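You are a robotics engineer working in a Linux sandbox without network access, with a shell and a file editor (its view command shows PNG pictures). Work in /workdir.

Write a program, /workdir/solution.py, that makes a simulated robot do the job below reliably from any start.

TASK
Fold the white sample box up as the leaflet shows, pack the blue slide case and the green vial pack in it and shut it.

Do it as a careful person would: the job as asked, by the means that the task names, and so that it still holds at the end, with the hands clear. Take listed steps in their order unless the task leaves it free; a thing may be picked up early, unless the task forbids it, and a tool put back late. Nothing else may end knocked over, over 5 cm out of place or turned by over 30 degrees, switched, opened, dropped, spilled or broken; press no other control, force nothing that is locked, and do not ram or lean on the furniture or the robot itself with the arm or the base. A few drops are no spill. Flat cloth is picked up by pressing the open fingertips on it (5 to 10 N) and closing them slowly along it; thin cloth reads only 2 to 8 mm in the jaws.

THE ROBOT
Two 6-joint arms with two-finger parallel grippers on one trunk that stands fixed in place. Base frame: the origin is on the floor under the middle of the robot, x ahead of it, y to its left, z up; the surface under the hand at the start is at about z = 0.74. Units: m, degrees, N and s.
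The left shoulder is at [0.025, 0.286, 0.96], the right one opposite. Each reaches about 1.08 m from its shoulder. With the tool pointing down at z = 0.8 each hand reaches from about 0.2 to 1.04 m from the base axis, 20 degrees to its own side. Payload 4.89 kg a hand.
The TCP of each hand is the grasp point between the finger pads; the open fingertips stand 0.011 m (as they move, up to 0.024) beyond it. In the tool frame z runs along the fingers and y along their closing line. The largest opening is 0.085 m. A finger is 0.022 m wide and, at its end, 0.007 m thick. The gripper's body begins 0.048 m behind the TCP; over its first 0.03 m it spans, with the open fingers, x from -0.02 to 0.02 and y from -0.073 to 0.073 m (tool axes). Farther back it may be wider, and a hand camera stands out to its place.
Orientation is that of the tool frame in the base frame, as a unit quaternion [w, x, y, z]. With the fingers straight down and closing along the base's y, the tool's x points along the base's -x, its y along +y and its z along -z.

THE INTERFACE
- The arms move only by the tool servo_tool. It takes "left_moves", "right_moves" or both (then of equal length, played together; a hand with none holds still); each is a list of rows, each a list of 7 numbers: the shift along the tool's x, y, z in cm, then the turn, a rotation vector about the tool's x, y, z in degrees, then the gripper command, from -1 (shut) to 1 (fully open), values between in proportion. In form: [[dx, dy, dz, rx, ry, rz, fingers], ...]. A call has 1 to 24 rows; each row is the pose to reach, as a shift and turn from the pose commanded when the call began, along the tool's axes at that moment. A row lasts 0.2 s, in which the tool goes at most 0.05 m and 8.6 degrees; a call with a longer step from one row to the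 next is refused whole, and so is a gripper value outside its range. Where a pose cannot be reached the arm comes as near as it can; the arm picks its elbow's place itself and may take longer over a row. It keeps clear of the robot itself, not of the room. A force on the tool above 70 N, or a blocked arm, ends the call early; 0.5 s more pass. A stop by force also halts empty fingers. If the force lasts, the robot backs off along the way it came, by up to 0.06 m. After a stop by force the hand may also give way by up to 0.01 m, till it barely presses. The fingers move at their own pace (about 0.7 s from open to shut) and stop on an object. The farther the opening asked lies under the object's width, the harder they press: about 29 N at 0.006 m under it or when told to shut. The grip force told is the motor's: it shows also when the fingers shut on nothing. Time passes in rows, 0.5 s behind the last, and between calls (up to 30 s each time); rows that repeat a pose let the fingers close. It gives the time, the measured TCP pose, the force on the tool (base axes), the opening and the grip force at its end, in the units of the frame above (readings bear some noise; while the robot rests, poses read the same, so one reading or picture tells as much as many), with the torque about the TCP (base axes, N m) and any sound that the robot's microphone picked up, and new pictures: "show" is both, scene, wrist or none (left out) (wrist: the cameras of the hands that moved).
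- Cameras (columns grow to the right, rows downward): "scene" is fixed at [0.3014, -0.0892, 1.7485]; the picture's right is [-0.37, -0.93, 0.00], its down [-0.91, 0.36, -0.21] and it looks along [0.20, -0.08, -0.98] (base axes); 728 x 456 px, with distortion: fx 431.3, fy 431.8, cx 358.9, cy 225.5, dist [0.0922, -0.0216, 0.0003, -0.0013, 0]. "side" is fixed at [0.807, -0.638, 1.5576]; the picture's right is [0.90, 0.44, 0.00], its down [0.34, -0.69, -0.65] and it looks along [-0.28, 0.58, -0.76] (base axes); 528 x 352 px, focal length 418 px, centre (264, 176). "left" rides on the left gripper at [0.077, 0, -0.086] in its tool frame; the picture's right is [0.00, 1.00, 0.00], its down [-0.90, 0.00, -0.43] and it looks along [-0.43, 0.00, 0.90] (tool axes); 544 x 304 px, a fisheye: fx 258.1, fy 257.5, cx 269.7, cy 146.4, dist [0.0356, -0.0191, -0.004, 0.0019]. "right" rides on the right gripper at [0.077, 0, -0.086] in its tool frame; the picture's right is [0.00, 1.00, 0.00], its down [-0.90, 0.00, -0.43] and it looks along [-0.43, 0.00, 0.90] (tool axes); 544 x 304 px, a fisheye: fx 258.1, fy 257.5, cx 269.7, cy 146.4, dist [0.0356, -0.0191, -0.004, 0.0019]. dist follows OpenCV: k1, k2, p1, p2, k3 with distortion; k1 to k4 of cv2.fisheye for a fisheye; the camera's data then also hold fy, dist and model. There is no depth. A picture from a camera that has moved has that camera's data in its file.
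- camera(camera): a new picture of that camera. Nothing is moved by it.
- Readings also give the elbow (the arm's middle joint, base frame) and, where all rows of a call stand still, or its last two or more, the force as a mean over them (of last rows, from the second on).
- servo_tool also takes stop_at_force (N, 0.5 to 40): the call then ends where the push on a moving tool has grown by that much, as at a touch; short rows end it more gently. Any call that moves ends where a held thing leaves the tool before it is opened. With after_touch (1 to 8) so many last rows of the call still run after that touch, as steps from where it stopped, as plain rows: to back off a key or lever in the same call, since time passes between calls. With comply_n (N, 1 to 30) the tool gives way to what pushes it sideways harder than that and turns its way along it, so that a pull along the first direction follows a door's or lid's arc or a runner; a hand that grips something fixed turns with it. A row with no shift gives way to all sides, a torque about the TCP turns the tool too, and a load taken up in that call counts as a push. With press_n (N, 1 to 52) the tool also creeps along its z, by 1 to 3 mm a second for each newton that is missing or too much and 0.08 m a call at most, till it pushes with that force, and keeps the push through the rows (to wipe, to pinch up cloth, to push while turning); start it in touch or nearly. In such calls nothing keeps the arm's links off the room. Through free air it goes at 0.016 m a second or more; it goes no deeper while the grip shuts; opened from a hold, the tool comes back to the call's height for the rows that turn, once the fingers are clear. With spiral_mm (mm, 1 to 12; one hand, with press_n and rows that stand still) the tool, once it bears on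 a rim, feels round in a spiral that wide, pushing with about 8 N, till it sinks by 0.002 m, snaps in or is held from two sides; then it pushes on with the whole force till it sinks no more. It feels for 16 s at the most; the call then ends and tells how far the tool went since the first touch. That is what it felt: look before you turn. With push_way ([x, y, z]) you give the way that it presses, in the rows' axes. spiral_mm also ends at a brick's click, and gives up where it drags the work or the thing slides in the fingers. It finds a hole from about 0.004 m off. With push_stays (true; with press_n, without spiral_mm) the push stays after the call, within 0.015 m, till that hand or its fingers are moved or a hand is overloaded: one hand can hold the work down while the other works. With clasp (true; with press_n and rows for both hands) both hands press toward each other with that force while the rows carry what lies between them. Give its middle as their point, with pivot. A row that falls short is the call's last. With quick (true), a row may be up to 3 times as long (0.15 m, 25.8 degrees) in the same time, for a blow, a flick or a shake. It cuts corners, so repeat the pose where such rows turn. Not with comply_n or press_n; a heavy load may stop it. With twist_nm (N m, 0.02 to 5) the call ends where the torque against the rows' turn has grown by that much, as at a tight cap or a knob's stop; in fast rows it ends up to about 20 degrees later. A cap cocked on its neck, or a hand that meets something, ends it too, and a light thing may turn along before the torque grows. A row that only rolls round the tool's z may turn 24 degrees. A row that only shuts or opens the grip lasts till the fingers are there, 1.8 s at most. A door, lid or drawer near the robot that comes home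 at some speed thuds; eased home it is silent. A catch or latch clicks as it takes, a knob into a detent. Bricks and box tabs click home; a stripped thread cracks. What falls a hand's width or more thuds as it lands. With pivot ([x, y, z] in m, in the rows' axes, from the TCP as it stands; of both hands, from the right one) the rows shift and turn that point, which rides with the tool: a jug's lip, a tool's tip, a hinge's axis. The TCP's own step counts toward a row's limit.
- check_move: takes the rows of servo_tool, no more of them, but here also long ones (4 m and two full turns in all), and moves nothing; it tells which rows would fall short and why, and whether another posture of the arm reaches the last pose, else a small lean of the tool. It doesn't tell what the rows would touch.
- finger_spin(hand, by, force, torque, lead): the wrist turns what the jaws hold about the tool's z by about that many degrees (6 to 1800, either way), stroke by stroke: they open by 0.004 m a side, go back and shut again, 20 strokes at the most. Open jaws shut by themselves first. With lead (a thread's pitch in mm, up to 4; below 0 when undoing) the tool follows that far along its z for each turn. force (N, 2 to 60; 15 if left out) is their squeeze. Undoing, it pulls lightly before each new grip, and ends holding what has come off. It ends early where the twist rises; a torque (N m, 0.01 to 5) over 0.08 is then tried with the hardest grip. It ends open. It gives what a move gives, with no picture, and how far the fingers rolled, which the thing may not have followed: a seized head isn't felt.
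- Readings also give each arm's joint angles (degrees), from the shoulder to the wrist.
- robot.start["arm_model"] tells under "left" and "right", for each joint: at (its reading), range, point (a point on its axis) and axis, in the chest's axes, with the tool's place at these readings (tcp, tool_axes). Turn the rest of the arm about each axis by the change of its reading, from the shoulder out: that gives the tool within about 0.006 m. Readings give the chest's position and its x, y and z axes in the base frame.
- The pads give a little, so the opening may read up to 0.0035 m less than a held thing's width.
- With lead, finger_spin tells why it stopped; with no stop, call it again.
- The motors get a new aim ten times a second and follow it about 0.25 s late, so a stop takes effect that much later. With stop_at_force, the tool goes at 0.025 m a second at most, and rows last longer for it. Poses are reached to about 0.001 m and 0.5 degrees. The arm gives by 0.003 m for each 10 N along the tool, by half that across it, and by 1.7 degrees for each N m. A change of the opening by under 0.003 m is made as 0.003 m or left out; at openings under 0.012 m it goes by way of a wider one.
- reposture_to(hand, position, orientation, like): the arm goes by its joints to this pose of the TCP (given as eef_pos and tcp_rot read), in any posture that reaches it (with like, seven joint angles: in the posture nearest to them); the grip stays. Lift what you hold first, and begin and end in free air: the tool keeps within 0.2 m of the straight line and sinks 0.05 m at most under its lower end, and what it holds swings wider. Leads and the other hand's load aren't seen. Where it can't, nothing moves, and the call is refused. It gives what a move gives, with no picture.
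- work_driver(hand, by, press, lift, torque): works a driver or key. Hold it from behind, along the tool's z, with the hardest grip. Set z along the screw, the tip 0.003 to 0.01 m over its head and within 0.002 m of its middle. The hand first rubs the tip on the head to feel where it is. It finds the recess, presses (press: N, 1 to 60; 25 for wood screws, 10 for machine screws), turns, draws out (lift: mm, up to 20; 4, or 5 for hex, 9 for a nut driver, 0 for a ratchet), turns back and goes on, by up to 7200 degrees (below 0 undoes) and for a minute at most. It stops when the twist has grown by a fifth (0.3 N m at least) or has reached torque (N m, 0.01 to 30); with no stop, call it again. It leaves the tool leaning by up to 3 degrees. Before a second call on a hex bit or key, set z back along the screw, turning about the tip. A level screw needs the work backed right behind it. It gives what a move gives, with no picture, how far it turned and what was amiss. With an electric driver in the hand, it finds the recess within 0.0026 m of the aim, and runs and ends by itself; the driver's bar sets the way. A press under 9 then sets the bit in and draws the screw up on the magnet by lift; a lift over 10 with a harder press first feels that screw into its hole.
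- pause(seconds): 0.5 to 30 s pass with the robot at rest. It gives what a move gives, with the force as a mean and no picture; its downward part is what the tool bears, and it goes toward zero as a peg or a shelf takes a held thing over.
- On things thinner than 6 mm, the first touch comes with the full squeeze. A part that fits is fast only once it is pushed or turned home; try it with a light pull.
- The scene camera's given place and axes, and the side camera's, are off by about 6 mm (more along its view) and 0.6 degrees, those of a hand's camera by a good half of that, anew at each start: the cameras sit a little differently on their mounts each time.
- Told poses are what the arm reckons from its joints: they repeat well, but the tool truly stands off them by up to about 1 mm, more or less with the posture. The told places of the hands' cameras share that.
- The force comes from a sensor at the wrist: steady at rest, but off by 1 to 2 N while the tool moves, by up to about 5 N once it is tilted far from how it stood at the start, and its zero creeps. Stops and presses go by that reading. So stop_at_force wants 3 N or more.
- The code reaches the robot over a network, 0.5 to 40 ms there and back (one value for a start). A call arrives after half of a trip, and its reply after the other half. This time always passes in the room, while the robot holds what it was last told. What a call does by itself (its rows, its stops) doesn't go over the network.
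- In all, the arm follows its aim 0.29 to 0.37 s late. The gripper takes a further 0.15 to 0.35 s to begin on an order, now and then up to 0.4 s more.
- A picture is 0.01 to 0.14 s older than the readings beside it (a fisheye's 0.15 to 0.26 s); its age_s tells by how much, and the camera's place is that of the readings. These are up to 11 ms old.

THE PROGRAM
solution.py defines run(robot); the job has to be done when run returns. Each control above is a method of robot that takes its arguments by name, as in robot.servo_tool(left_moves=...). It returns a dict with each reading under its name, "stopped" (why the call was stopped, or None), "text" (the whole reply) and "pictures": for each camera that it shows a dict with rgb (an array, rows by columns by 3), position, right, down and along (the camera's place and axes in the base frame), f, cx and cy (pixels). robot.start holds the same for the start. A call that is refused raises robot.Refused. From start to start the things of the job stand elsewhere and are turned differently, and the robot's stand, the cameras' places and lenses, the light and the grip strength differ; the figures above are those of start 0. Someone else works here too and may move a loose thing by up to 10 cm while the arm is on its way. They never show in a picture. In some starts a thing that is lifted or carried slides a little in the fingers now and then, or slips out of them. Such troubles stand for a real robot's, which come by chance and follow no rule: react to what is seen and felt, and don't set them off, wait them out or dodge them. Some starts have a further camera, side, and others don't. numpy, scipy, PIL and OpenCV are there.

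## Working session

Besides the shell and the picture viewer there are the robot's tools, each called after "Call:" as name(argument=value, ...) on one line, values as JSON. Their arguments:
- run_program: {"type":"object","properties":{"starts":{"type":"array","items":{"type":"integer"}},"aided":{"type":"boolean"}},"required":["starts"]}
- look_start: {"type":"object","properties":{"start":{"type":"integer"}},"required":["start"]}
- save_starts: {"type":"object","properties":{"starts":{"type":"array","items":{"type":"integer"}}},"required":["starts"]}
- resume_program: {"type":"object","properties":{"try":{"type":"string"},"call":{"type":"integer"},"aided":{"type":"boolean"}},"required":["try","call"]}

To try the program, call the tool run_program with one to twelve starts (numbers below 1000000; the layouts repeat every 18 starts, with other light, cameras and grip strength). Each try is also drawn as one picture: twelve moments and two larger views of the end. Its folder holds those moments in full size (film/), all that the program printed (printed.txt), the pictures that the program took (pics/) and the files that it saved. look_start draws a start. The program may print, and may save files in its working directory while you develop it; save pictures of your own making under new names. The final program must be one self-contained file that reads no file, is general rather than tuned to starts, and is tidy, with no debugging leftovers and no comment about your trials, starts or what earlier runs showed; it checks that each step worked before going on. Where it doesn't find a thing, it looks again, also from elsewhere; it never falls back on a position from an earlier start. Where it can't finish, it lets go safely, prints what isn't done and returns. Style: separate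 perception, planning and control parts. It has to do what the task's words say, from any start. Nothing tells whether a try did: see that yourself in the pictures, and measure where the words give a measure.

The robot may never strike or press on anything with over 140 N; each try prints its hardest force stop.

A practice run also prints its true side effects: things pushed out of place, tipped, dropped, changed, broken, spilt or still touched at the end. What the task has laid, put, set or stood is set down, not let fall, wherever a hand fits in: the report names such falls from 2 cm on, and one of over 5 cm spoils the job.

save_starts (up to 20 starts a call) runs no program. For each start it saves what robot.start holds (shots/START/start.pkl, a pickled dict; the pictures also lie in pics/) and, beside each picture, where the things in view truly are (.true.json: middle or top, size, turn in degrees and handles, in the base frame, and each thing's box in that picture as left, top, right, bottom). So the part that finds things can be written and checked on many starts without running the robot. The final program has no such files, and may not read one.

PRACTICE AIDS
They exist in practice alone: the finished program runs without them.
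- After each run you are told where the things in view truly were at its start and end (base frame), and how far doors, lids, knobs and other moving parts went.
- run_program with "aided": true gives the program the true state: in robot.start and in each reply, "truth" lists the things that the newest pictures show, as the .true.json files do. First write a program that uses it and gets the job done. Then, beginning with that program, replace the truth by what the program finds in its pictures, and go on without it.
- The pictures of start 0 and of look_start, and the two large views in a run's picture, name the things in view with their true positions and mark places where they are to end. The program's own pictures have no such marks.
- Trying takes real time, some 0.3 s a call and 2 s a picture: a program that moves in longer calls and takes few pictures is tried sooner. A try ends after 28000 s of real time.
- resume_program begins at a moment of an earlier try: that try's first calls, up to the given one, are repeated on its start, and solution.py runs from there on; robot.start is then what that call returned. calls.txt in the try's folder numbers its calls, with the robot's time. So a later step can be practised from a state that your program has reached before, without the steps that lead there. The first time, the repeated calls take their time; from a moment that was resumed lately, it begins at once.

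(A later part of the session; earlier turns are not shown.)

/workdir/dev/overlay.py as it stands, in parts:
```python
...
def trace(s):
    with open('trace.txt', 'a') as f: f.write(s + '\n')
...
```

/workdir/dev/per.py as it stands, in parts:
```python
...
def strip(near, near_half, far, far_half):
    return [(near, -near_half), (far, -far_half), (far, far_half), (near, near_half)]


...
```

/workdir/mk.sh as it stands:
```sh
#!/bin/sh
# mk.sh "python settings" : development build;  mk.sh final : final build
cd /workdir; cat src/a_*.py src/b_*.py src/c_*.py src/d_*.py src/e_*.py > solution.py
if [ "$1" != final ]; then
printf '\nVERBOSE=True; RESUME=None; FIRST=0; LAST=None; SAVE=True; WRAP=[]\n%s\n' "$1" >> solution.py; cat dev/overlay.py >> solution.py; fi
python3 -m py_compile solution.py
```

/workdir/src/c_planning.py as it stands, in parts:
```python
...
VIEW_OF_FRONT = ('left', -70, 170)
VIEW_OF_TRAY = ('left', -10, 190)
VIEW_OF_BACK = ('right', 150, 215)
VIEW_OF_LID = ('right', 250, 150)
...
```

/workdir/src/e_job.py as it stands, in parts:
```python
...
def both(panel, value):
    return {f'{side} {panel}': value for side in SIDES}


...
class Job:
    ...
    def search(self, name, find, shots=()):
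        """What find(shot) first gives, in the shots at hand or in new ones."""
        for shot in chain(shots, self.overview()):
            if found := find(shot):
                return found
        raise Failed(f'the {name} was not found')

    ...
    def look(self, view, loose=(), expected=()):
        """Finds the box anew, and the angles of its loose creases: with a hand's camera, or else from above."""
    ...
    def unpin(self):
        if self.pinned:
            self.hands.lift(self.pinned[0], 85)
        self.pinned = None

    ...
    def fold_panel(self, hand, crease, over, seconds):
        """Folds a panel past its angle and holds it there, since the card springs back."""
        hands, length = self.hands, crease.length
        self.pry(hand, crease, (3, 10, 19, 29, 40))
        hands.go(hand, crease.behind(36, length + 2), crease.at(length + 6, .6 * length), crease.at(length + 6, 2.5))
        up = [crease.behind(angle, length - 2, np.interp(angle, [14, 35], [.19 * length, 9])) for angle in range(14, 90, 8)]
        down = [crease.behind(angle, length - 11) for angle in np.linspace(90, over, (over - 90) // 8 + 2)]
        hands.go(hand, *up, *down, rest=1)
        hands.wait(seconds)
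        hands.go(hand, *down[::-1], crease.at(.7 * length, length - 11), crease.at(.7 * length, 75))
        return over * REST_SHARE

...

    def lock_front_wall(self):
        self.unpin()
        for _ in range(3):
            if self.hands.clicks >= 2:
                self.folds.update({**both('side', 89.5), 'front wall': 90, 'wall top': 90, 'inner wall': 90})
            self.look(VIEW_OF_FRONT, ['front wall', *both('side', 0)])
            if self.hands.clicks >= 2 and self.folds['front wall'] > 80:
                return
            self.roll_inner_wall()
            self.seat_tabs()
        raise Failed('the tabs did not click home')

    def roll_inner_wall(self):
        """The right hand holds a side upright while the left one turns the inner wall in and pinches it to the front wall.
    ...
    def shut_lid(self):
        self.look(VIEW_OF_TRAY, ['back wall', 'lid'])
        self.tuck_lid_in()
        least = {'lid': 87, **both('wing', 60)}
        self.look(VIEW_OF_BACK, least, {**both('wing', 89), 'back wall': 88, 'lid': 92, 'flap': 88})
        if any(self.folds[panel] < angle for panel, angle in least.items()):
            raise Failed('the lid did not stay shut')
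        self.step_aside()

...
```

```bash
cd /workdir; cat > dev/pry.py <<'E'
import sys,re,glob
for d in sorted(sum([glob.glob(f'/workdir/runs/{p}*') for p in sys.argv[1:]],[])):
    out=[]; seq={}
    for l in open(d+'/trace.txt'):
        if l.startswith('== 7'): break
        if not l.startswith('c'): continue
        for k in ('Ls','Rs','Lw','Rw','flap','fw'):
            m=re.search(rf' {k}=(-?\d+)',l)
            if m and (not seq.get(k) or seq[k][-1]!=int(m[1])): seq.setdefault(k,[]).append(int(m[1]))
    for k,s in seq.items():
        j=next((i for i,a in enumerate(s) if a>70),len(s)); out.append(f"{k} {'/'.join(map(str,s[max(0,j-3):j+1]))}")
    print(d.split('/')[-1],' | '.join(out))
E
python3 dev/pry.py 043 047 049
```

```text
043_start1 Ls 27/38/14/134 | Rs 23/34/11/132 | fw 3/2/4/78 | Lw 28/39/14/153 | Rw 18/3/5/151 | flap 26/37/13/90
043_start5 Ls 28/39/14/134 | Rs 23/34/11/132 | fw 2/3/75 | Lw 27/38/14/152
047_start16 Ls 28/39/14/134 | Rs 23/34/11/133 | fw 3/2/5/74 | Lw 28/38/14/154 | Rw 20/29/9/148 | flap 25/36/13/90
047_start5 Ls 28/38/14/134 | Rs 23/34/11/132 | fw 3/76 | Lw 27/38/14/154 | Rw 20/27/8/147 | flap 25/37/13/90
049_start21 Ls 27/38/14/134 | Rs 22/34/11/132 | fw 2/73 | Lw 26/38/14/154 | Rw 20/30/9/149 | flap 25/37/13/91
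049_start26 Ls 28/39/14/135 | Rs 22/33/11/132 | fw 3/2/3/75 | Lw 26/38/14/153 | Rw 34/46/19/155 | flap 26/36/13/90
049_start31 Ls 26/38/14/134 | Rs 22/34/11/132 | fw 3/63/32/89 | Lw 26/37/13/153 | Rw 21/31/10/150 | flap 25/37/13/90
```

```bash
cd /workdir; for r in 31 26; do sed -n '/== 3/,/== 5/p' runs/049_start$r/trace.txt | sed 's/STOP.*/STOP/' | cut -c1-150 | tail -n +12; done
```

```text
c112 223s l [-179.6, 0.4, 6.7] F[-14.3, 1.4, 0.5] w0 Ls=76 Rs=74 Lfe=88 Rfe=88 fw=2 wt=2 iw=2
c113 224s l [-178.5, 0.4, 14.4] F[-14.5, -0.6, 1.1] w0 Ls=76 Rs=74 Lfe=88 Rfe=88 fw=3 wt=5 iw=5
c114 225s l [-175.6, 0.3, 21.3] F[-14.5, 0.1, 3.0] w0 Ls=76 Rs=74 Lfe=88 Rfe=88 wt=12 iw=12
c115 226s l [-171.8, 0.4, 28.3] F[-13.5, -1.2, 4.6] w0 Ls=76 Rs=74 Lfe=88 Rfe=88 wt=18 iw=17
c116 227s l [-166.2, 0.4, 35.2] F[-11.9, -1.5, 6.2] w0 Ls=76 Rs=74 Lfe=88 Rfe=88 wt=19 iw=26
c118 230s l [-169.3, 0.2, 35.2] F[-0.2, 0.5, 0.0] w0 Ls=76 Rs=74 Lfe=88 Rfe=88 wt=6 iw=10
c119 232s l [-191.0, 0.2, 6.2] F[-0.5, 0.7, 0.3] w0 Ls=76 Rs=74 Lfe=88 Rfe=88 wt=6 iw=10
c120 237s l [-85.1, 0.2, 85.1] F[-2.2, 0.9, 2.2] w0 Ls=76 Rs=74 Lfe=88 Rfe=88 fw=63 wt=25 iw=28
c122 241s l [-193.6, -0.2, 129.6] F[-0.4, 0.1, -0.2] w0 Ls=76 Rs=74 Lfe=88 Rfe=88 fw=32 wt=10 iw=13
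c123 245s l [-70.6, 34.8, 170.0] F[-0.8, 0.1, 0.6] w0 Ls=76 Rs=74 Lfe=88 Rfe=88 fw=32 wt=10 iw=13
  box left share 0.86 err [-3.5, -1.0],-0.1 at 559,11,-91 Ls 77/76.1 Rs 76/74.0 fw 41/32.4
== 4 roll the inner wall in and click its tabs home
c125 247s r [25.3, -2.2, 78.3] F[0.0, -0.8, -0.4] w0 Ls=76 Rs=74 Lfe=88 Rfe=88 fw=32 wt=10 iw=13
c126 249s l [-70.2, 34.9, 169.5] F[-0.6, 0.5, 0.7] w0 Ls=76 Rs=74 Lfe=88 Rfe=88 fw=32 wt=10 iw=13
  box left share 0.88 err [0.1, -0.5],-0.1 at 558,7,-91 fw 36/32.0 Ls 78/76.1 Rs 76/74.0
c128 252s r [20.8, -87.6, 75.1] F[0.0, -0.1, -0.1] w50 Ls=76 Rs=74 Lfe=88 Rfe=88 fw=32 wt=10 iw=13
c129 253s r [20.6, -88.4, 15.8] F[-0.4, -0.9, -0.1] w50 Ls=76 Rs=74 Lfe=88 Rfe=88 fw=32 wt=10 iw=13
c130 255s r [20.6, -85.5, 16.4] F[-0.3, -0.8, -0.6] w30 Ls=76 Rs=74 Lfe=88 Rfe=88 fw=32 wt=10 iw=13
c131 256s r [20.4, -81.3, 16.1] F[-0.5, -0.8, -0.1] w12 Ls=76 Rs=75 Lfe=88 Rfe=88 fw=32 wt=10 iw=13
c132 258s r [20.6, -81.1, 16.4] F[-0.4, -1.2, 0.3] w3 Ls=76 Rs=90 Lfe=87 Rfe=88 fw=32 wt=10 iw=13
c133 259s r [20.6, -81.2, 16.3] F[-0.1, -4.3, 15.4] w3 Ls=76 Rs=90 Lfe=87 Rfe=88 fw=32 wt=10 iw=13
c134 263s l [-71.7, -30.5, 64.4] F[-1.8, 2.0, 0.4] w48 Ls=76 Rs=90 Lfe=91 Rfe=90 fw=89 wt=16 iw=19
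c135 264s l [-60.6, -30.1, 61.0] F[-3.2, 1.2, 1.7] w48 Ls=76 Rs=90 Lfe=94 Rfe=90 fw=91 wt=22 iw=26
c136 266s l [-58.3, -29.8, 51.7] F[-3.4, 2.9, 5.8] w52 Ls=77 Rs=90 Lfe=95 Rfe=95 fw=91 wt=22 iw=42
c137 267s l [-56.4, -29.8, 41.7] F[0.7, 0.3, 5.1] w52 Ls=79 Rs=90 Lfe=93 Rfe=90 fw=90 wt=24 iw=60
c138 269s l [-56.9, -29.7, 35.8] F[0.4, 0.4, 4.8] w46 Ls=80 Rs=90 Lfe=90 Rfe=90 fw=88 wt=22 iw=81
c139 270s l [-56.7, -29.4, 31.8] F[-1.1, -1.2, 10.6] w40 Ls=82 Rs=90 Lfe=92 Rfe=90 fw=91 wt=22 iw=94
c140 272s l [-56.2, -29.2, 27.0] F[1.6, 1.8, 12.5] w33 Ls=84 Rs=90 Lfe=91 Rfe=90 fw=90 wt=27 iw=105
c141 274s l [-59.2, -29.3, 18.8] F[-0.8, 0.7, 10.1] w32 Ls=86 Rs=90 Lfe=91 Rfe=90 fw=90 wt=37 iw=113
c142 276s l [-63.7, -29.5, 16.7] F[1.2, 1.4, 3.3] w22 Ls=87 Rs=90 Lfe=90 Rfe=90 fw=90 wt=40 iw=122
c143 279s l [-65.3, -30.6, 16.3] F[1.3, 0.8, 0.2] w16 Ls=87 Rs=90 Lfe=90 Rfe=90 fw=90 wt=45 iw=123 STOP
c144 281s l [-65.8, -29.9, 17.2] F[2.2, 0.1, 0.7] w16 Ls=88 Rs=90 Lfe=90 Rfe=90 fw=90 wt=48 iw=121 STOP
c145 282s l [-66.3, -29.9, 16.7] F[2.7, -0.1, 3.2] w16 Ls=88 Rs=90 Lfe=90 Rfe=90 fw=90 wt=48 iw=122
c146 284s l [-68.4, -30.5, 16.6] F[2.6, 0.9, 0.9] w9 Ls=88 Rs=90 Lfe=90 Rfe=90 fw=91 wt=57 iw=122
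c147 286s r [20.7, -81.5, 10.5] F[0.3, -0.9, -0.2] w30 Ls=88 Rs=90 Lfe=90 Rfe=90 fw=91 wt=58 iw=121
c148 287s r [20.5, -81.8, 84.9] F[0.0, -0.7, -0.6] w30 Ls=88 Rs=90 Lfe=90 Rfe=90 fw=91 wt=58 iw=121
c149 290s r [-70.2, 60.2, 62.8] F[-0.2, 0.3, 0.8] w0 Ls=88 Rs=90 Lfe=90 Rfe=90 fw=91 wt=58 iw=121
c150 292s r [-69.9, 60.7, 55.7] F[0.2, -0.6, 1.8] w0 Ls=88 Rs=90 Lfe=90 Rfe=90 fw=91 wt=58 iw=121 STOP
c151 294s r [-70.6, 60.9, 54.4] F[2.5, -9.1, 43.0] w0 Ls=88 Rs=90 Lfe=90 Rfe=90 fw=90 wt=60 iw=120
c152 296s l [-69.2, -30.2, 16.3] F[-0.3, -0.0, 0.4] w16 Ls=90 Rs=90 Lfe=90 Rfe=90 fw=90 wt=96 iw=85 HEARD: click, click
c153 298s r [-70.2, 60.4, 80.3] F[-0.4, -0.6, -0.1] w0 Ls=90 Rs=90 Lfe=90 Rfe=90 fw=90 wt=95 iw=85
c154 302s r [150.3, -0.3, 169.9] F[-0.4, -0.0, -1.1] w0 Ls=90 Rs=90 Lfe=90 Rfe=90 fw=90 wt=95 iw=85
c155 305s l [-69.2, -29.6, 16.3] F[0.2, 0.0, 0.3] w30 Ls=90 Rs=90 Lfe=90 Rfe=90 fw=90 wt=95 iw=85
c156 306s l [-69.0, -30.1, 117.0] F[-0.0, 0.4, -0.2] w30 Ls=90 Rs=90 Lfe=90 Rfe=90 fw=90 wt=95 iw=85
c157 308s l [-69.8, 34.8, 169.7] F[-0.5, -0.1, 0.3] w0 Ls=90 Rs=90 Lfe=90 Rfe=90 fw=90 wt=95 iw=85
  box left share 0.81 err [-3.7, -0.6],-0.1 at 559,12,-91 fw 95/89.5 Ls 91/89.9 Rs 91/89.9
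== 5 fold the back ears in
c122 242s l [-181.2, -0.0, 7.2] F[-13.1, 1.2, -0.1] w0 Ls=76 Rs=75 Lfe=89 Rfe=88 fw=3
c123 243s l [-179.9, -0.3, 15.1] F[-13.7, 0.7, 1.1] w0 Ls=76 Rs=75 Lfe=89 Rfe=88 fw=3 wt=6 iw=5
c124 244s l [-177.3, -0.2, 22.5] F[-13.2, 1.5, 2.0] w0 Ls=76 Rs=75 Lfe=89 Rfe=88 fw=2 wt=11 iw=11
c125 245s l [-173.0, -0.2, 29.2] F[-11.6, -0.1, 3.2] w0 Ls=76 Rs=75 Lfe=89 Rfe=88 wt=20 iw=16
c126 246s l [-167.7, -0.3, 35.7] F[-11.0, -1.0, 5.2] w0 Ls=76 Rs=75 Lfe=89 Rfe=88 wt=21 iw=24
c128 250s l [-170.9, -0.6, 35.5] F[-0.1, 0.1, 0.0] w0 Ls=76 Rs=75 Lfe=89 Rfe=88 fw=3 wt=13 iw=15
c129 251s l [-192.3, 0.2, 6.1] F[0.7, 0.7, -0.2] w0 Ls=76 Rs=75 Lfe=89 Rfe=88 wt=7 iw=9
c130 256s l [-83.3, -0.4, 84.4] F[-1.5, 0.9, 0.4] w0 Ls=76 Rs=75 Lfe=89 Rfe=88 fw=75 wt=16 iw=17
c132 261s l [-192.4, -0.2, 129.7] F[0.3, 0.2, -0.6] w0 Ls=76 Rs=75 Lfe=89 Rfe=88 fw=39 wt=9 iw=10
c133 264s l [-69.1, 34.7, 169.3] F[-0.4, -0.6, -1.1] w0 Ls=76 Rs=75 Lfe=89 Rfe=88 fw=39 wt=9 iw=10
  box left share 0.90 err [-0.8, 0.7],0.0 at 560,10,-90 Ls 78/76.1 Rs 77/74.7 fw 41/38.8
== 4 roll the inner wall in and click its tabs home
c135 266s r [23.1, -3.6, 77.6] F[0.2, 0.0, -0.5] w0 Ls=76 Rs=75 Lfe=89 Rfe=88 fw=38 wt=9 iw=10
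c136 268s l [-69.6, 34.3, 169.2] F[-0.6, -0.6, -0.7] w0 Ls=76 Rs=75 Lfe=89 Rfe=88 fw=38 wt=9 iw=10
  box left share 0.80 err [-0.9, 1.0],0.1 at 558,10,-90 fw 41/38.4 Ls 78/76.1 Rs 77/74.7
c138 271s r [20.0, -87.9, 75.2] F[0.3, 0.2, -0.3] w50 Ls=76 Rs=75 Lfe=89 Rfe=88 fw=38 wt=9 iw=10
c139 272s r [19.7, -87.9, 16.0] F[0.8, -0.3, 0.3] w50 Ls=76 Rs=75 Lfe=89 Rfe=88 fw=38 wt=9 iw=10
c140 273s r [20.5, -85.1, 15.5] F[0.3, -0.1, 0.0] w30 Ls=76 Rs=75 Lfe=89 Rfe=88 fw=38 wt=9 iw=10
c141 275s r [20.0, -81.4, 16.1] F[0.8, -0.4, 0.1] w12 Ls=76 Rs=76 Lfe=89 Rfe=88 fw=38 wt=9 iw=10
c142 276s r [20.2, -81.4, 16.5] F[0.5, -0.3, 0.4] w3 Ls=76 Rs=90 Lfe=89 Rfe=88 fw=38 wt=9 iw=10
c143 278s r [20.2, -81.3, 16.4] F[0.9, -2.6, 12.7] w3 Ls=76 Rs=90 Lfe=89 Rfe=88 fw=38 wt=9 iw=10
c144 282s l [-71.3, -30.8, 63.8] F[-2.0, 1.8, 0.0] w48 Ls=76 Rs=90 Lfe=93 Rfe=90 fw=91 wt=16 iw=16
c145 283s l [-61.1, -30.8, 60.3] F[-3.2, 1.4, 2.2] w49 Ls=77 Rs=90 Lfe=95 Rfe=94 fw=91 wt=24 iw=23
c146 284s l [-57.9, -30.8, 48.9] F[-3.1, -0.5, 3.2] w52 Ls=78 Rs=90 Lfe=98 Rfe=98 fw=91 wt=36 iw=30
c147 286s l [-55.3, -30.6, 41.2] F[1.3, 0.8, 4.9] w50 Ls=81 Rs=90 Lfe=101 Rfe=90 fw=90 wt=50 iw=31
c148 287s l [-56.5, -30.7, 34.4] F[1.2, 1.3, 4.5] w47 Ls=86 Rs=90 Lfe=99 Rfe=90 fw=88 wt=66 iw=34
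c149 289s l [-56.8, -30.6, 27.8] F[0.6, 0.5, 3.0] w38 Ls=89 Rs=90 Lfe=90 Rfe=90 fw=88 wt=89 iw=31
c150 291s l [-57.1, -30.8, 21.9] F[0.9, 0.1, 3.8] w34 Ls=90 Rs=90 Lfe=90 Rfe=90 fw=88 wt=97 iw=39
c151 293s l [-60.6, -30.6, 16.0] F[-2.1, 0.0, 6.2] w33 Ls=90 Rs=90 Lfe=90 Rfe=90 fw=89 wt=97 iw=54
c152 295s l [-62.5, -31.2, 14.7] F[2.6, -1.2, -0.1] w25 Ls=90 Rs=90 Lfe=90 Rfe=90 fw=90 wt=93 iw=66
c153 296s l [-65.2, -31.0, 15.8] F[5.0, -0.2, -0.7] w16 Ls=88 Rs=90 Lfe=90 Rfe=90 fw=89 wt=78 iw=91
c154 298s l [-68.9, -31.0, 16.7] F[-1.0, 1.2, -0.5] w9 Ls=88 Rs=90 Lfe=90 Rfe=90 fw=90 wt=71 iw=109
c155 300s r [20.2, -81.6, 10.8] F[0.9, 0.2, 0.0] w30 Ls=88 Rs=90 Lfe=90 Rfe=90 fw=90 wt=71 iw=109
c156 301s r [20.1, -81.7, 85.8] F[0.6, 0.2, -0.5] w30 Ls=88 Rs=90 Lfe=90 Rfe=90 fw=90 wt=71 iw=109
c157 304s r [-69.4, 60.4, 62.6] F[-0.4, -0.1, 0.0] w0 Ls=88 Rs=90 Lfe=90 Rfe=90 fw=90 wt=71 iw=109
c158 306s r [-69.3, 60.8, 54.8] F[-0.4, -0.3, 1.7] w0 Ls=88 Rs=90 Lfe=90 Rfe=90 fw=90 wt=71 iw=109 STOP
c159 308s r [-69.8, 60.8, 52.6] F[3.2, -9.7, 41.3] w0 Ls=89 Rs=90 Lfe=90 Rfe=90 fw=90 wt=81 iw=100 HEARD: click, click
c160 310s l [-68.0, -30.8, 16.3] F[0.2, -0.1, -0.4] w16 Ls=90 Rs=90 Lfe=90 Rfe=90 fw=90 wt=96 iw=85
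c161 312s r [-69.9, 61.0, 80.3] F[0.1, 0.1, -0.3] w0 Ls=90 Rs=90 Lfe=90 Rfe=90 fw=90 wt=95 iw=85
c162 316s r [150.3, -0.2, 170.2] F[-0.1, -0.4, -0.4] w0 Ls=90 Rs=90 Lfe=90 Rfe=90 fw=90 wt=95 iw=85
c163 318s l [-68.4, -31.6, 17.7] F[-0.1, -0.3, -0.4] w30 Ls=90 Rs=90 Lfe=90 Rfe=90 fw=90 wt=95 iw=85
c164 320s l [-68.5, -30.8, 117.4] F[0.2, -0.1, -0.5] w30 Ls=90 Rs=90 Lfe=90 Rfe=90 fw=90 wt=95 iw=85
c165 321s l [-70.1, 34.9, 169.7] F[-0.2, -0.7, -0.9] w0 Ls=90 Rs=90 Lfe=90 Rfe=90 fw=90 wt=95 iw=85
  box left share 0.94 err [-1.3, 0.9],0.1 at 561,11,-90 fw 91/89.5 Ls 91/89.9 Rs 91/89.9
== 5 fold the back ears in
```

```bash
cd /workdir; python3 - <<'E'
p='src/e_job.py'; s=open(p).read()
old=s[s.index("    def lock_front_wall(self):"):s.index("            self.roll_inner_wall()\n")]
new='''    def lock_front_wall(self):
        locked = {**both('side', 89.7), 'front wall': 89.5, 'wall top': 90, 'inner wall': 90}
        self.unpin()
        for _ in range(3):
            clicked = self.hands.clicks >= 2
            self.look(VIEW_OF_FRONT, ['front wall', *both('side', 0)], locked if clicked else ())
            if clicked and self.folds['front wall'] > 80:
                self.folds.update(locked)
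                return
'''
s=s.replace(old,new).replace("self.look(VIEW_OF_BACK, least,","self.look(VIEW_OF_TOP, least,").replace("(3, 10, 19, 29, 40)","(3, 10, 19, 29, 39, 48)")
s=s.replace("least = {'lid': 87, **both('wing', 60)}","least = {'lid': 85, **both('wing', 55)}")
open(p,'w').write(s)
p='src/c_planning.py'; s=open(p).read()
s=s.replace("VIEW_OF_BACK = ","VIEW_OF_TOP = ('right', 70, 170)\nVIEW_OF_BACK = "); open(p,'w').write(s)
E
./mk.sh "ATTEMPTS=3"
```

```text
(no output)
```

Call:
run_program(starts=[20,22,24,25], aided=true)

```text
start 20: the program ran to its end; ended at 662 s after 337 calls; force stops 0; side effects: none; picture: runs/050_start20/film.png
truly, at the start (base frame, m): white sample box middle [0.51, -0.01, 0.741], turned -96.0 degrees; blue slide case middle [0.439, 0.215, 0.749], turned 172.0 degrees; white sample box inside top [0.512, -0.01, 0.743], turned -96.0 degrees; green vial pack middle [0.479, -0.236, 0.749], turned -159.0 degrees; white sample box left side middle [0.522, 0.095, 0.741], turned to -0.0 degrees (shut 90.0, open 0.0); white sample box right back ear middle [0.593, -0.125, 0.741], turned to 0.0 degrees (shut 90.0, open 0.0); white sample box right lid wing middle [0.688, -0.125, 0.741], turned to 0.0 degrees (shut 90.0, open 0.0); white sample box left back ear middle [0.616, 0.084, 0.741], turned to 0.0 degrees (shut 90.0, open 0.0); white sample box left front ear middle [0.425, 0.106, 0.741], turned to -0.0 degrees (shut 90.0, open 0.0); white sample box right side middle [0.498, -0.115, 0.741], turned to -0.0 degrees (shut 90.0, open 0.0); white sample box left lid wing middle [0.709, 0.064, 0.741], turned to 0.0 degrees (shut 90.0, open 0.0); white sample box lid middle [0.695, -0.03, 0.741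], turned to -0.0 degrees (shut 90.0, open 0.0); white sample box back wall middle [0.605, -0.02, 0.741], turned to -0.0 degrees (shut 90.0, open 0.0); white sample box front wall middle [0.415, 0.001, 0.741], turned to -0.0 degrees (shut 90.0, open 0.0); white sample box lid flap middle [0.781, -0.04, 0.741], turned to 0.0 degrees (shut 90.0, open 0.0); white sample box wall top middle [0.388, 0.004, 0.741], turned to -0.0 degrees (shut 90.0, open 0.0)
truly, at the end (base frame, m): white sample box middle [0.543, 0.001, 0.741], turned -180.0 degrees; blue slide case middle [0.505, 0.001, 0.752], turned 90.0 degrees; white sample box inside top [0.543, 0.0, 0.743], turned -180.0 degrees; green vial pack middle [0.569, -0.001, 0.752], turned -91.0 degrees
truly, parts that move: white sample box left side turns from 90 (shut) to 0 (open) degrees: -0 at the start, -0.1 to 134.8 on the way, 89.5 at the end; white sample box right back ear turns from 90 (shut) to 0 (open) degrees: 0 at the start, -0.1 to 164.6 on the way, 89.4 at the end; white sample box right lid wing turns from 90 (shut) to 0 (open) degrees: 0 at the start, 0 to 150.3 on the way, 87.7 at the end; white sample box left back ear turns from 90 (shut) to 0 (open) degrees: 0 at the start, -1.1 to 162.3 on the way, 89.4 at the end; white sample box left front ear turns from 90 (shut) to 0 (open) degrees: -0 at the start, -1.1 to 151.5 on the way, 89.6 at the end; white sample box right side turns from 90 (shut) to 0 (open) degrees: -0 at the start, -0 to 132.4 on the way, 89.5 at the end; white sample box left lid wing turns from 90 (shut) to 0 (open) degrees: 0 at the start, 0 to 154.1 on the way, 89.4 at the end; white sample box lid turns from 90 (shut) to 0 (open) degrees: -0 at the start, -0.4 to 92.9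 on the way, 92.9 at the end
113s c62 == 0  box[0, 1],0
193s c104 == 1 Ls=78 Rs=77 box[0, 0],0
228s c118 == 2 Ls=76 Rs=74 Lfe=88 Rfe=89 box[1, 0],0
267s c141 == 3 fw=39 wt=6 iw=12 box[1, 1],0
327s c176 == 4 Ls=90 Lfe=90 fw=90 wt=95 iw=85 box[0, 1],-0
374s c195 == 5 Rs=90 Lbe=94 Rbe=96 wt=93 box[0, 1],0
478s c253 == 6 Lw=90 Rw=88 flap=49 box[2, 0],0
526s c271 == 7 bw=43 box[1, 0],0
605s c310 == 8  box[0, 1],-0
662s c337 == 9  box[1, 0],0
662s c337 DONE  box[1, 0],0

start 22: the program ran to its end; ended at 653 s after 320 calls; force stops 0; side effects: none; picture: runs/050_start22/film.png
truly, at the start (base frame, m): white sample box middle [0.564, 0.065, 0.741], turned -145.0 degrees; blue slide case middle [0.526, 0.289, 0.749], turned -176.0 degrees; white sample box inside top [0.565, 0.064, 0.743], turned -145.0 degrees; green vial pack middle [0.524, -0.239, 0.749], turned 56.0 degrees; white sample box right lid wing middle [0.595, -0.144, 0.741], turned to 0.0 degrees (shut 90.0, open 0.0); white sample box right back ear middle [0.533, -0.074, 0.741], turned to 0.0 degrees (shut 90.0, open 0.0); white sample box lid middle [0.671, -0.087, 0.741], turned to 0.0 degrees (shut 90.0, open 0.0); white sample box left front ear middle [0.594, 0.206, 0.741], turned to -0.0 degrees (shut 90.0, open 0.0); white sample box back wall middle [0.619, -0.013, 0.741], turned to -0.0 degrees (shut 90.0, open 0.0); white sample box right side middle [0.478, 0.004, 0.741], turned to -0.0 degrees (shut 90.0, open 0.0); white sample box lid flap middle [0.721, -0.157, 0.741], turned to 0.0 degrees (shut 90.0, open 0.0); white sample box inner wall middle [0.477, 0.188, 0.741], turned to 0.0 degrees (shut 90.0, open 0.0); white sample box left side middle [0.65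, 0.126, 0.741], turned to -0.0 degrees (shut 90.0, open 0.0); white sample box wall top middle [0.493, 0.166, 0.741], turned to -0.0 degrees (shut 90.0, open 0.0); white sample box front wall middle [0.508, 0.143, 0.741], turned to -0.0 degrees (shut 90.0, open 0.0); white sample box left lid wing middle [0.751, -0.034, 0.741], turned to 0.0 degrees (shut 90.0, open 0.0)
truly, at the end (base frame, m): white sample box middle [0.562, 0.011, 0.741], turned -180.0 degrees; blue slide case middle [0.528, 0.008, 0.752], turned -90.0 degrees; white sample box inside top [0.562, 0.009, 0.743], turned -180.0 degrees; green vial pack middle [0.589, 0.009, 0.752], turned 90.0 degrees
truly, parts that move: white sample box right lid wing turns from 90 (shut) to 0 (open) degrees: 0 at the start, 0 to 149.8 on the way, 87.7 at the end; white sample box right back ear turns from 90 (shut) to 0 (open) degrees: 0 at the start, -0.1 to 163.5 on the way, 89.4 at the end; white sample box lid turns from 90 (shut) to 0 (open) degrees: 0 at the start, -0.2 to 93 on the way, 93 at the end; white sample box left front ear turns from 90 (shut) to 0 (open) degrees: -0 at the start, -1.8 to 153.4 on the way, 89.6 at the end; white sample box back wall turns from 90 (shut) to 0 (open) degrees: -0 at the start, -0.9 to 90.7 on the way, 87.4 at the end; white sample box right side turns from 90 (shut) to 0 (open) degrees: -0 at the start, -0.2 to 132.2 on the way, 89.5 at the end; white sample box lid flap turns from 90 (shut) to 0 (open) degrees: 0 at the start, 0 to 103.3 on the way, 86.6 at the end; white sample box inner wall turns from 90 (shut) to 0 (open) degrees: 0 at the start, 0 to 109.3 on the way, 86.1 at the end
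92s c47 == 0  box[0, -1],0
172s c88 == 1 Ls=79 Rs=77 box[1, -1],-0
207s c102 == 2 Ls=76 Rs=75 Lfe=89 Rfe=88 box[1, -1],-0
246s c124 == 3 fw=40 wt=9 iw=9 box[1, -1],-0
313s c158 == 4 Ls=90 Rfe=90 fw=90 wt=95 iw=85 box[1, -1],-0
360s c177 == 5 Rs=90 Lbe=96 Rbe=95 wt=93 box[1, -1],0
467s c236 == 6 Lw=90 Rw=88 flap=50 box[2, -1],0
515s c254 == 7 bw=43 box[2, -1],-0
596s c293 == 8  box[1, -1],-0
653s c320 == 9  box[1, 0],-0
653s c320 DONE  box[1, 0],-0

start 24: the program ran to its end; ended at 708 s after 354 calls; force stops 0; side effects: none; picture: runs/050_start24/film.png
truly, at the start (base frame, m): white sample box middle [0.58, 0.063, 0.741], turned -42.0 degrees; blue slide case middle [0.498, 0.264, 0.749], turned 35.0 degrees; white sample box inside top [0.582, 0.064, 0.743], turned -42.0 degrees; green vial pack middle [0.357, -0.254, 0.749], turned -39.0 degrees; white sample box right front ear middle [0.593, -0.08, 0.741], turned to -0.0 degrees (shut 90.0, open 0.0); white sample box left lid wing middle [0.638, 0.267, 0.741], turned to 0.0 degrees (shut 90.0, open 0.0); white sample box right side middle [0.659, -0.008, 0.741], turned to -0.0 degrees (shut 90.0, open 0.0); white sample box inner wall middle [0.479, -0.048, 0.741], turned to 0.0 degrees (shut 90.0, open 0.0); white sample box wall top middle [0.497, -0.028, 0.741], turned to -0.0 degrees (shut 90.0, open 0.0); white sample box front wall middle [0.516, -0.008, 0.741], turned to -0.0 degrees (shut 90.0, open 0.0); white sample box lid flap middle [0.764, 0.264, 0.741], turned to 0.0 degrees (shut 90.0, open 0.0); white sample box lid middle [0.706, 0.201, 0.741], turned to 0.0 degrees (shut 90.0, open 0.0); white sample box left back ear middle [0.567, 0.205, 0.741], turned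 to 0.0 degrees (shut 90.0, open 0.0); white sample box right back ear middle [0.723, 0.062, 0.741], turned to 0.0 degrees (shut 90.0, open 0.0); box leaflet middle [0.901, -0.029, 0.873], turned -103.0 degrees; white sample box back wall middle [0.645, 0.134, 0.741], turned to -0.0 degrees (shut 90.0, open 0.0)
truly, at the end (base frame, m): white sample box middle [0.544, 0.012, 0.741], turned -180.0 degrees; blue slide case middle [0.508, 0.009, 0.752], turned 90.0 degrees; white sample box inside top [0.544, 0.01, 0.743], turned -180.0 degrees; green vial pack middle [0.569, 0.012, 0.752], turned -90.0 degrees
truly, parts that move: white sample box right front ear turns from 90 (shut) to 0 (open) degrees: -0 at the start, -0 to 153.1 on the way, 89.6 at the end; white sample box left lid wing turns from 90 (shut) to 0 (open) degrees: 0 at the start, 0 to 156.4 on the way, 90.6 at the end; white sample box right side turns from 90 (shut) to 0 (open) degrees: -0 at the start, -0 to 131.8 on the way, 89.5 at the end; white sample box inner wall turns from 90 (shut) to 0 (open) degrees: 0 at the start, 0 to 109.4 on the way, 86 at the end; white sample box wall top turns from 90 (shut) to 0 (open) degrees: -0 at the start, -0 to 97.9 on the way, 93.2 at the end; white sample box front wall turns from 90 (shut) to 0 (open) degrees: -0 at the start, -0.1 to 90.9 on the way, 89.4 at the end; white sample box lid flap turns from 90 (shut) to 0 (open) degrees: 0 at the start, 0 to 103.7 on the way, 86.9 at the end; white sample box lid turns from 90 (shut) to 0 (open) degrees: 0 at the start, -0.2 to 92.6 on the way, 92.6 at the end
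158s c81 == 0  box[0, 0],0
238s c123 == 1 Ls=78 Rs=76 box[0, -1],0
273s c137 == 2 Ls=75 Rs=74 Lfe=89 Rfe=89 box[0, 0],0
311s c159 == 3 fw=40 wt=9 iw=10 box[0, 0],0
374s c192 == 4 Ls=90 fw=90 wt=95 iw=85 box[0, 0],0
420s c211 == 5 Rs=90 Lbe=94 Rbe=94 box[0, 1],0
527s c270 == 6 wt=93 Lw=91 Rw=89 flap=50 box[0, 0],0
575s c288 == 7 bw=43 box[0, 0],-0
653s c327 == 8  box[-1, 0],0
708s c354 == 9  box[0, 0],-0
708s c354 DONE  box[0, 0],-0

start 25: the program ran to its end; ended at 626 s after 317 calls; force stops 0; side effects: none; picture: runs/050_start25/film.png
truly, at the start (base frame, m): white sample box middle [0.6, -0.149, 0.741], turned 176.0 degrees; blue slide case middle [0.496, 0.315, 0.749], turned 119.0 degrees; white sample box inside top [0.6, -0.15, 0.743], turned 176.0 degrees; green vial pack middle [0.392, -0.266, 0.749], turned 27.0 degrees; white sample box lid middle [0.587, -0.334, 0.741], turned to 0.0 degrees (shut 90.0, open 0.0); white sample box lid flap middle [0.581, -0.42, 0.741], turned to 0.0 degrees (shut 90.0, open 0.0); white sample box left lid wing middle [0.682, -0.344, 0.741], turned to 0.0 degrees (shut 90.0, open 0.0); white sample box right lid wing middle [0.492, -0.331, 0.741], turned to 0.0 degrees (shut 90.0, open 0.0); white sample box back wall middle [0.593, -0.244, 0.741], turned to -0.0 degrees (shut 90.0, open 0.0); white sample box left back ear middle [0.699, -0.251, 0.741], turned to 0.0 degrees (shut 90.0, open 0.0); white sample box right back ear middle [0.488, -0.236, 0.741], turned to 0.0 degrees (shut 90.0, open 0.0); white sample box left side middle [0.705, -0.156, 0.741], turned to -0.0 degrees (shut 90.0, open 0.0); white sample box right side middle [0.495, -0.141, 0.741], turned to -0.0 degrees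 (shut 90.0, open 0.0); white sample box inner wall middle [0.611, 0.001, 0.741], turned to 0.0 degrees (shut 90.0, open 0.0); white sample box wall top middle [0.609, -0.026, 0.741], turned to -0.0 degrees (shut 90.0, open 0.0); white sample box right front ear middle [0.502, -0.044, 0.741], turned to -0.0 degrees (shut 90.0, open 0.0)
truly, at the end (base frame, m): white sample box middle [0.547, 0.005, 0.741], turned 180.0 degrees; blue slide case middle [0.51, 0.003, 0.752], turned 90.0 degrees; white sample box inside top [0.547, 0.003, 0.743], turned 180.0 degrees; green vial pack middle [0.574, 0.0, 0.752], turned 89.0 degrees
truly, parts that move: white sample box lid turns from 90 (shut) to 0 (open) degrees: 0 at the start, -0.2 to 92.7 on the way, 92.7 at the end; white sample box lid flap turns from 90 (shut) to 0 (open) degrees: 0 at the start, 0 to 103.8 on the way, 86.9 at the end; white sample box left lid wing turns from 90 (shut) to 0 (open) degrees: 0 at the start, 0 to 155.4 on the way, 90.3 at the end; white sample box right lid wing turns from 90 (shut) to 0 (open) degrees: 0 at the start, 0 to 149.7 on the way, 87.7 at the end; white sample box back wall turns from 90 (shut) to 0 (open) degrees: -0 at the start, -0.7 to 90.7 on the way, 87.3 at the end; white sample box left back ear turns from 90 (shut) to 0 (open) degrees: 0 at the start, -1 to 163.8 on the way, 89.4 at the end; white sample box right back ear turns from 90 (shut) to 0 (open) degrees: 0 at the start, 0 to 163.9 on the way, 89.4 at the end; white sample box left side turns from 90 (shut) to 0 (open) degrees: -0 at the start, -0.1 to 134.7 on the way, 89.6 at the end
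89s c47 == 0  box[1, -1],0
166s c88 == 1 Ls=78 Rs=76 box[0, 0],0
200s c102 == 2 Ls=75 Rs=74 Lfe=89 Rfe=88 box[0, 0],0
238s c124 == 3 fw=39 wt=9 iw=10 box[1, 0],0
294s c156 == 4 Ls=90 Rfe=90 fw=90 wt=95 iw=85 box[1, 0],0
340s c175 == 5 Rs=90 Lbe=95 Rbe=95 box[0, 0],0
445s c233 == 6 wt=93 Lw=91 Rw=88 flap=50 box[2, 0],0
494s c251 == 7 bw=43 box[1, 0],-0
571s c290 == 8  box[-1, -1],0
626s c317 == 9  box[1, -1],0
626s c317 DONE  box[1, -1],0
```

```bash
cd /workdir; cat > dev/sum.py <<'E'
import sys,re,glob,numpy as np
for d in sorted(sum([glob.glob(f'/workdir/runs/{p}*') for p in sys.argv[1:]],[])):
    step=0; sh=[]; er=[]; none=[]; last=''; it=[]; F=[]; held=[]
    for l in open(d+'/trace.txt'):
        if l.startswith('=='): step=int(l.split()[1])
        if l.startswith('  box'):
            if 'None' in l: none.append((step,l.split()[1])); continue
            sh.append((float(re.search(r'share ([\d.]+)',l)[1]),step)); last=l.strip()
            m=re.search(r'err \[(.*?), (.*?)\]',l)
            if m and step: er.append((max(abs(float(m[1])),abs(float(m[2]))),step))
        m=re.match(r'  (blue|green) (\w+) at (-?\d+),(-?\d+),(-?\d+),(-?\d+) true \[(.*?), (.*?), (.*?)\] (\S+) tilt (\S+)',l)
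        if m: it.append((round(float(np.hypot(int(m[3])-float(m[7]),int(m[4])-float(m[8]))),1),m[2],step,m[11]))
        if l.startswith('c'):
            for f in re.findall(r'F\[(.*?)\]',l): F.append((round(float(np.linalg.norm(eval(f))),1),l.split()[0]))
            if 'thud' in l or ('held' in l and step in (0,8)): held.append(l[:160])
    print(d.split('/')[-1],'min share',sorted(sh)[:2],'max err',sorted(er)[-2:],'none',none,'items',sorted(it)[-1:],'F',max(F),held,'\n   ',last)
E
python3 dev/sum.py 050
```

```text
050_start20 min share [(0.74, 8), (0.74, 8)] max err [(1.8, 6), (1.8, 7)] none [] items [(3.6, 'scene', 8, '0')] F (44.3, 'c169') [] 
    box right share 0.94 err [-0.9, -0.4],-0.1 at 543,2,-90 lid 92/92.9 Lw 89/89.4 Rw 89/87.7
050_start22 min share [(0.75, 8), (0.75, 9)] max err [(2.0, 7), (2.1, 6)] none [] items [(2.8, 'right', 8, '0')] F (42.9, 'c151') [] 
    box right share 0.93 err [-1.5, 0.7],-0.0 at 562,12,-90 lid 92/93.0 Lw 89/89.8 Rw 89/87.7
050_start24 min share [(0.77, 6), (0.8, 7)] max err [(0.8, 5), (0.8, 8)] none [] items [(2.2, 'right', 8, '0')] F (44.0, 'c185') [] 
    box right share 0.94 err [0.4, 0.1],0.2 at 544,12,-90 lid 92/92.6 Lw 89/90.6 Rw 89/88.3
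050_start25 min share [(0.69, 6), (0.72, 6)] max err [(1.4, 3), (2.3, 6)] none [] items [(3.6, 'scene', 8, '0')] F (45.6, 'c149') [] 
    box right share 0.86 err [-1.0, 0.6],-0.0 at 548,6,-90 lid 92/92.7 Lw 89/90.3 Rw 89/87.7
```

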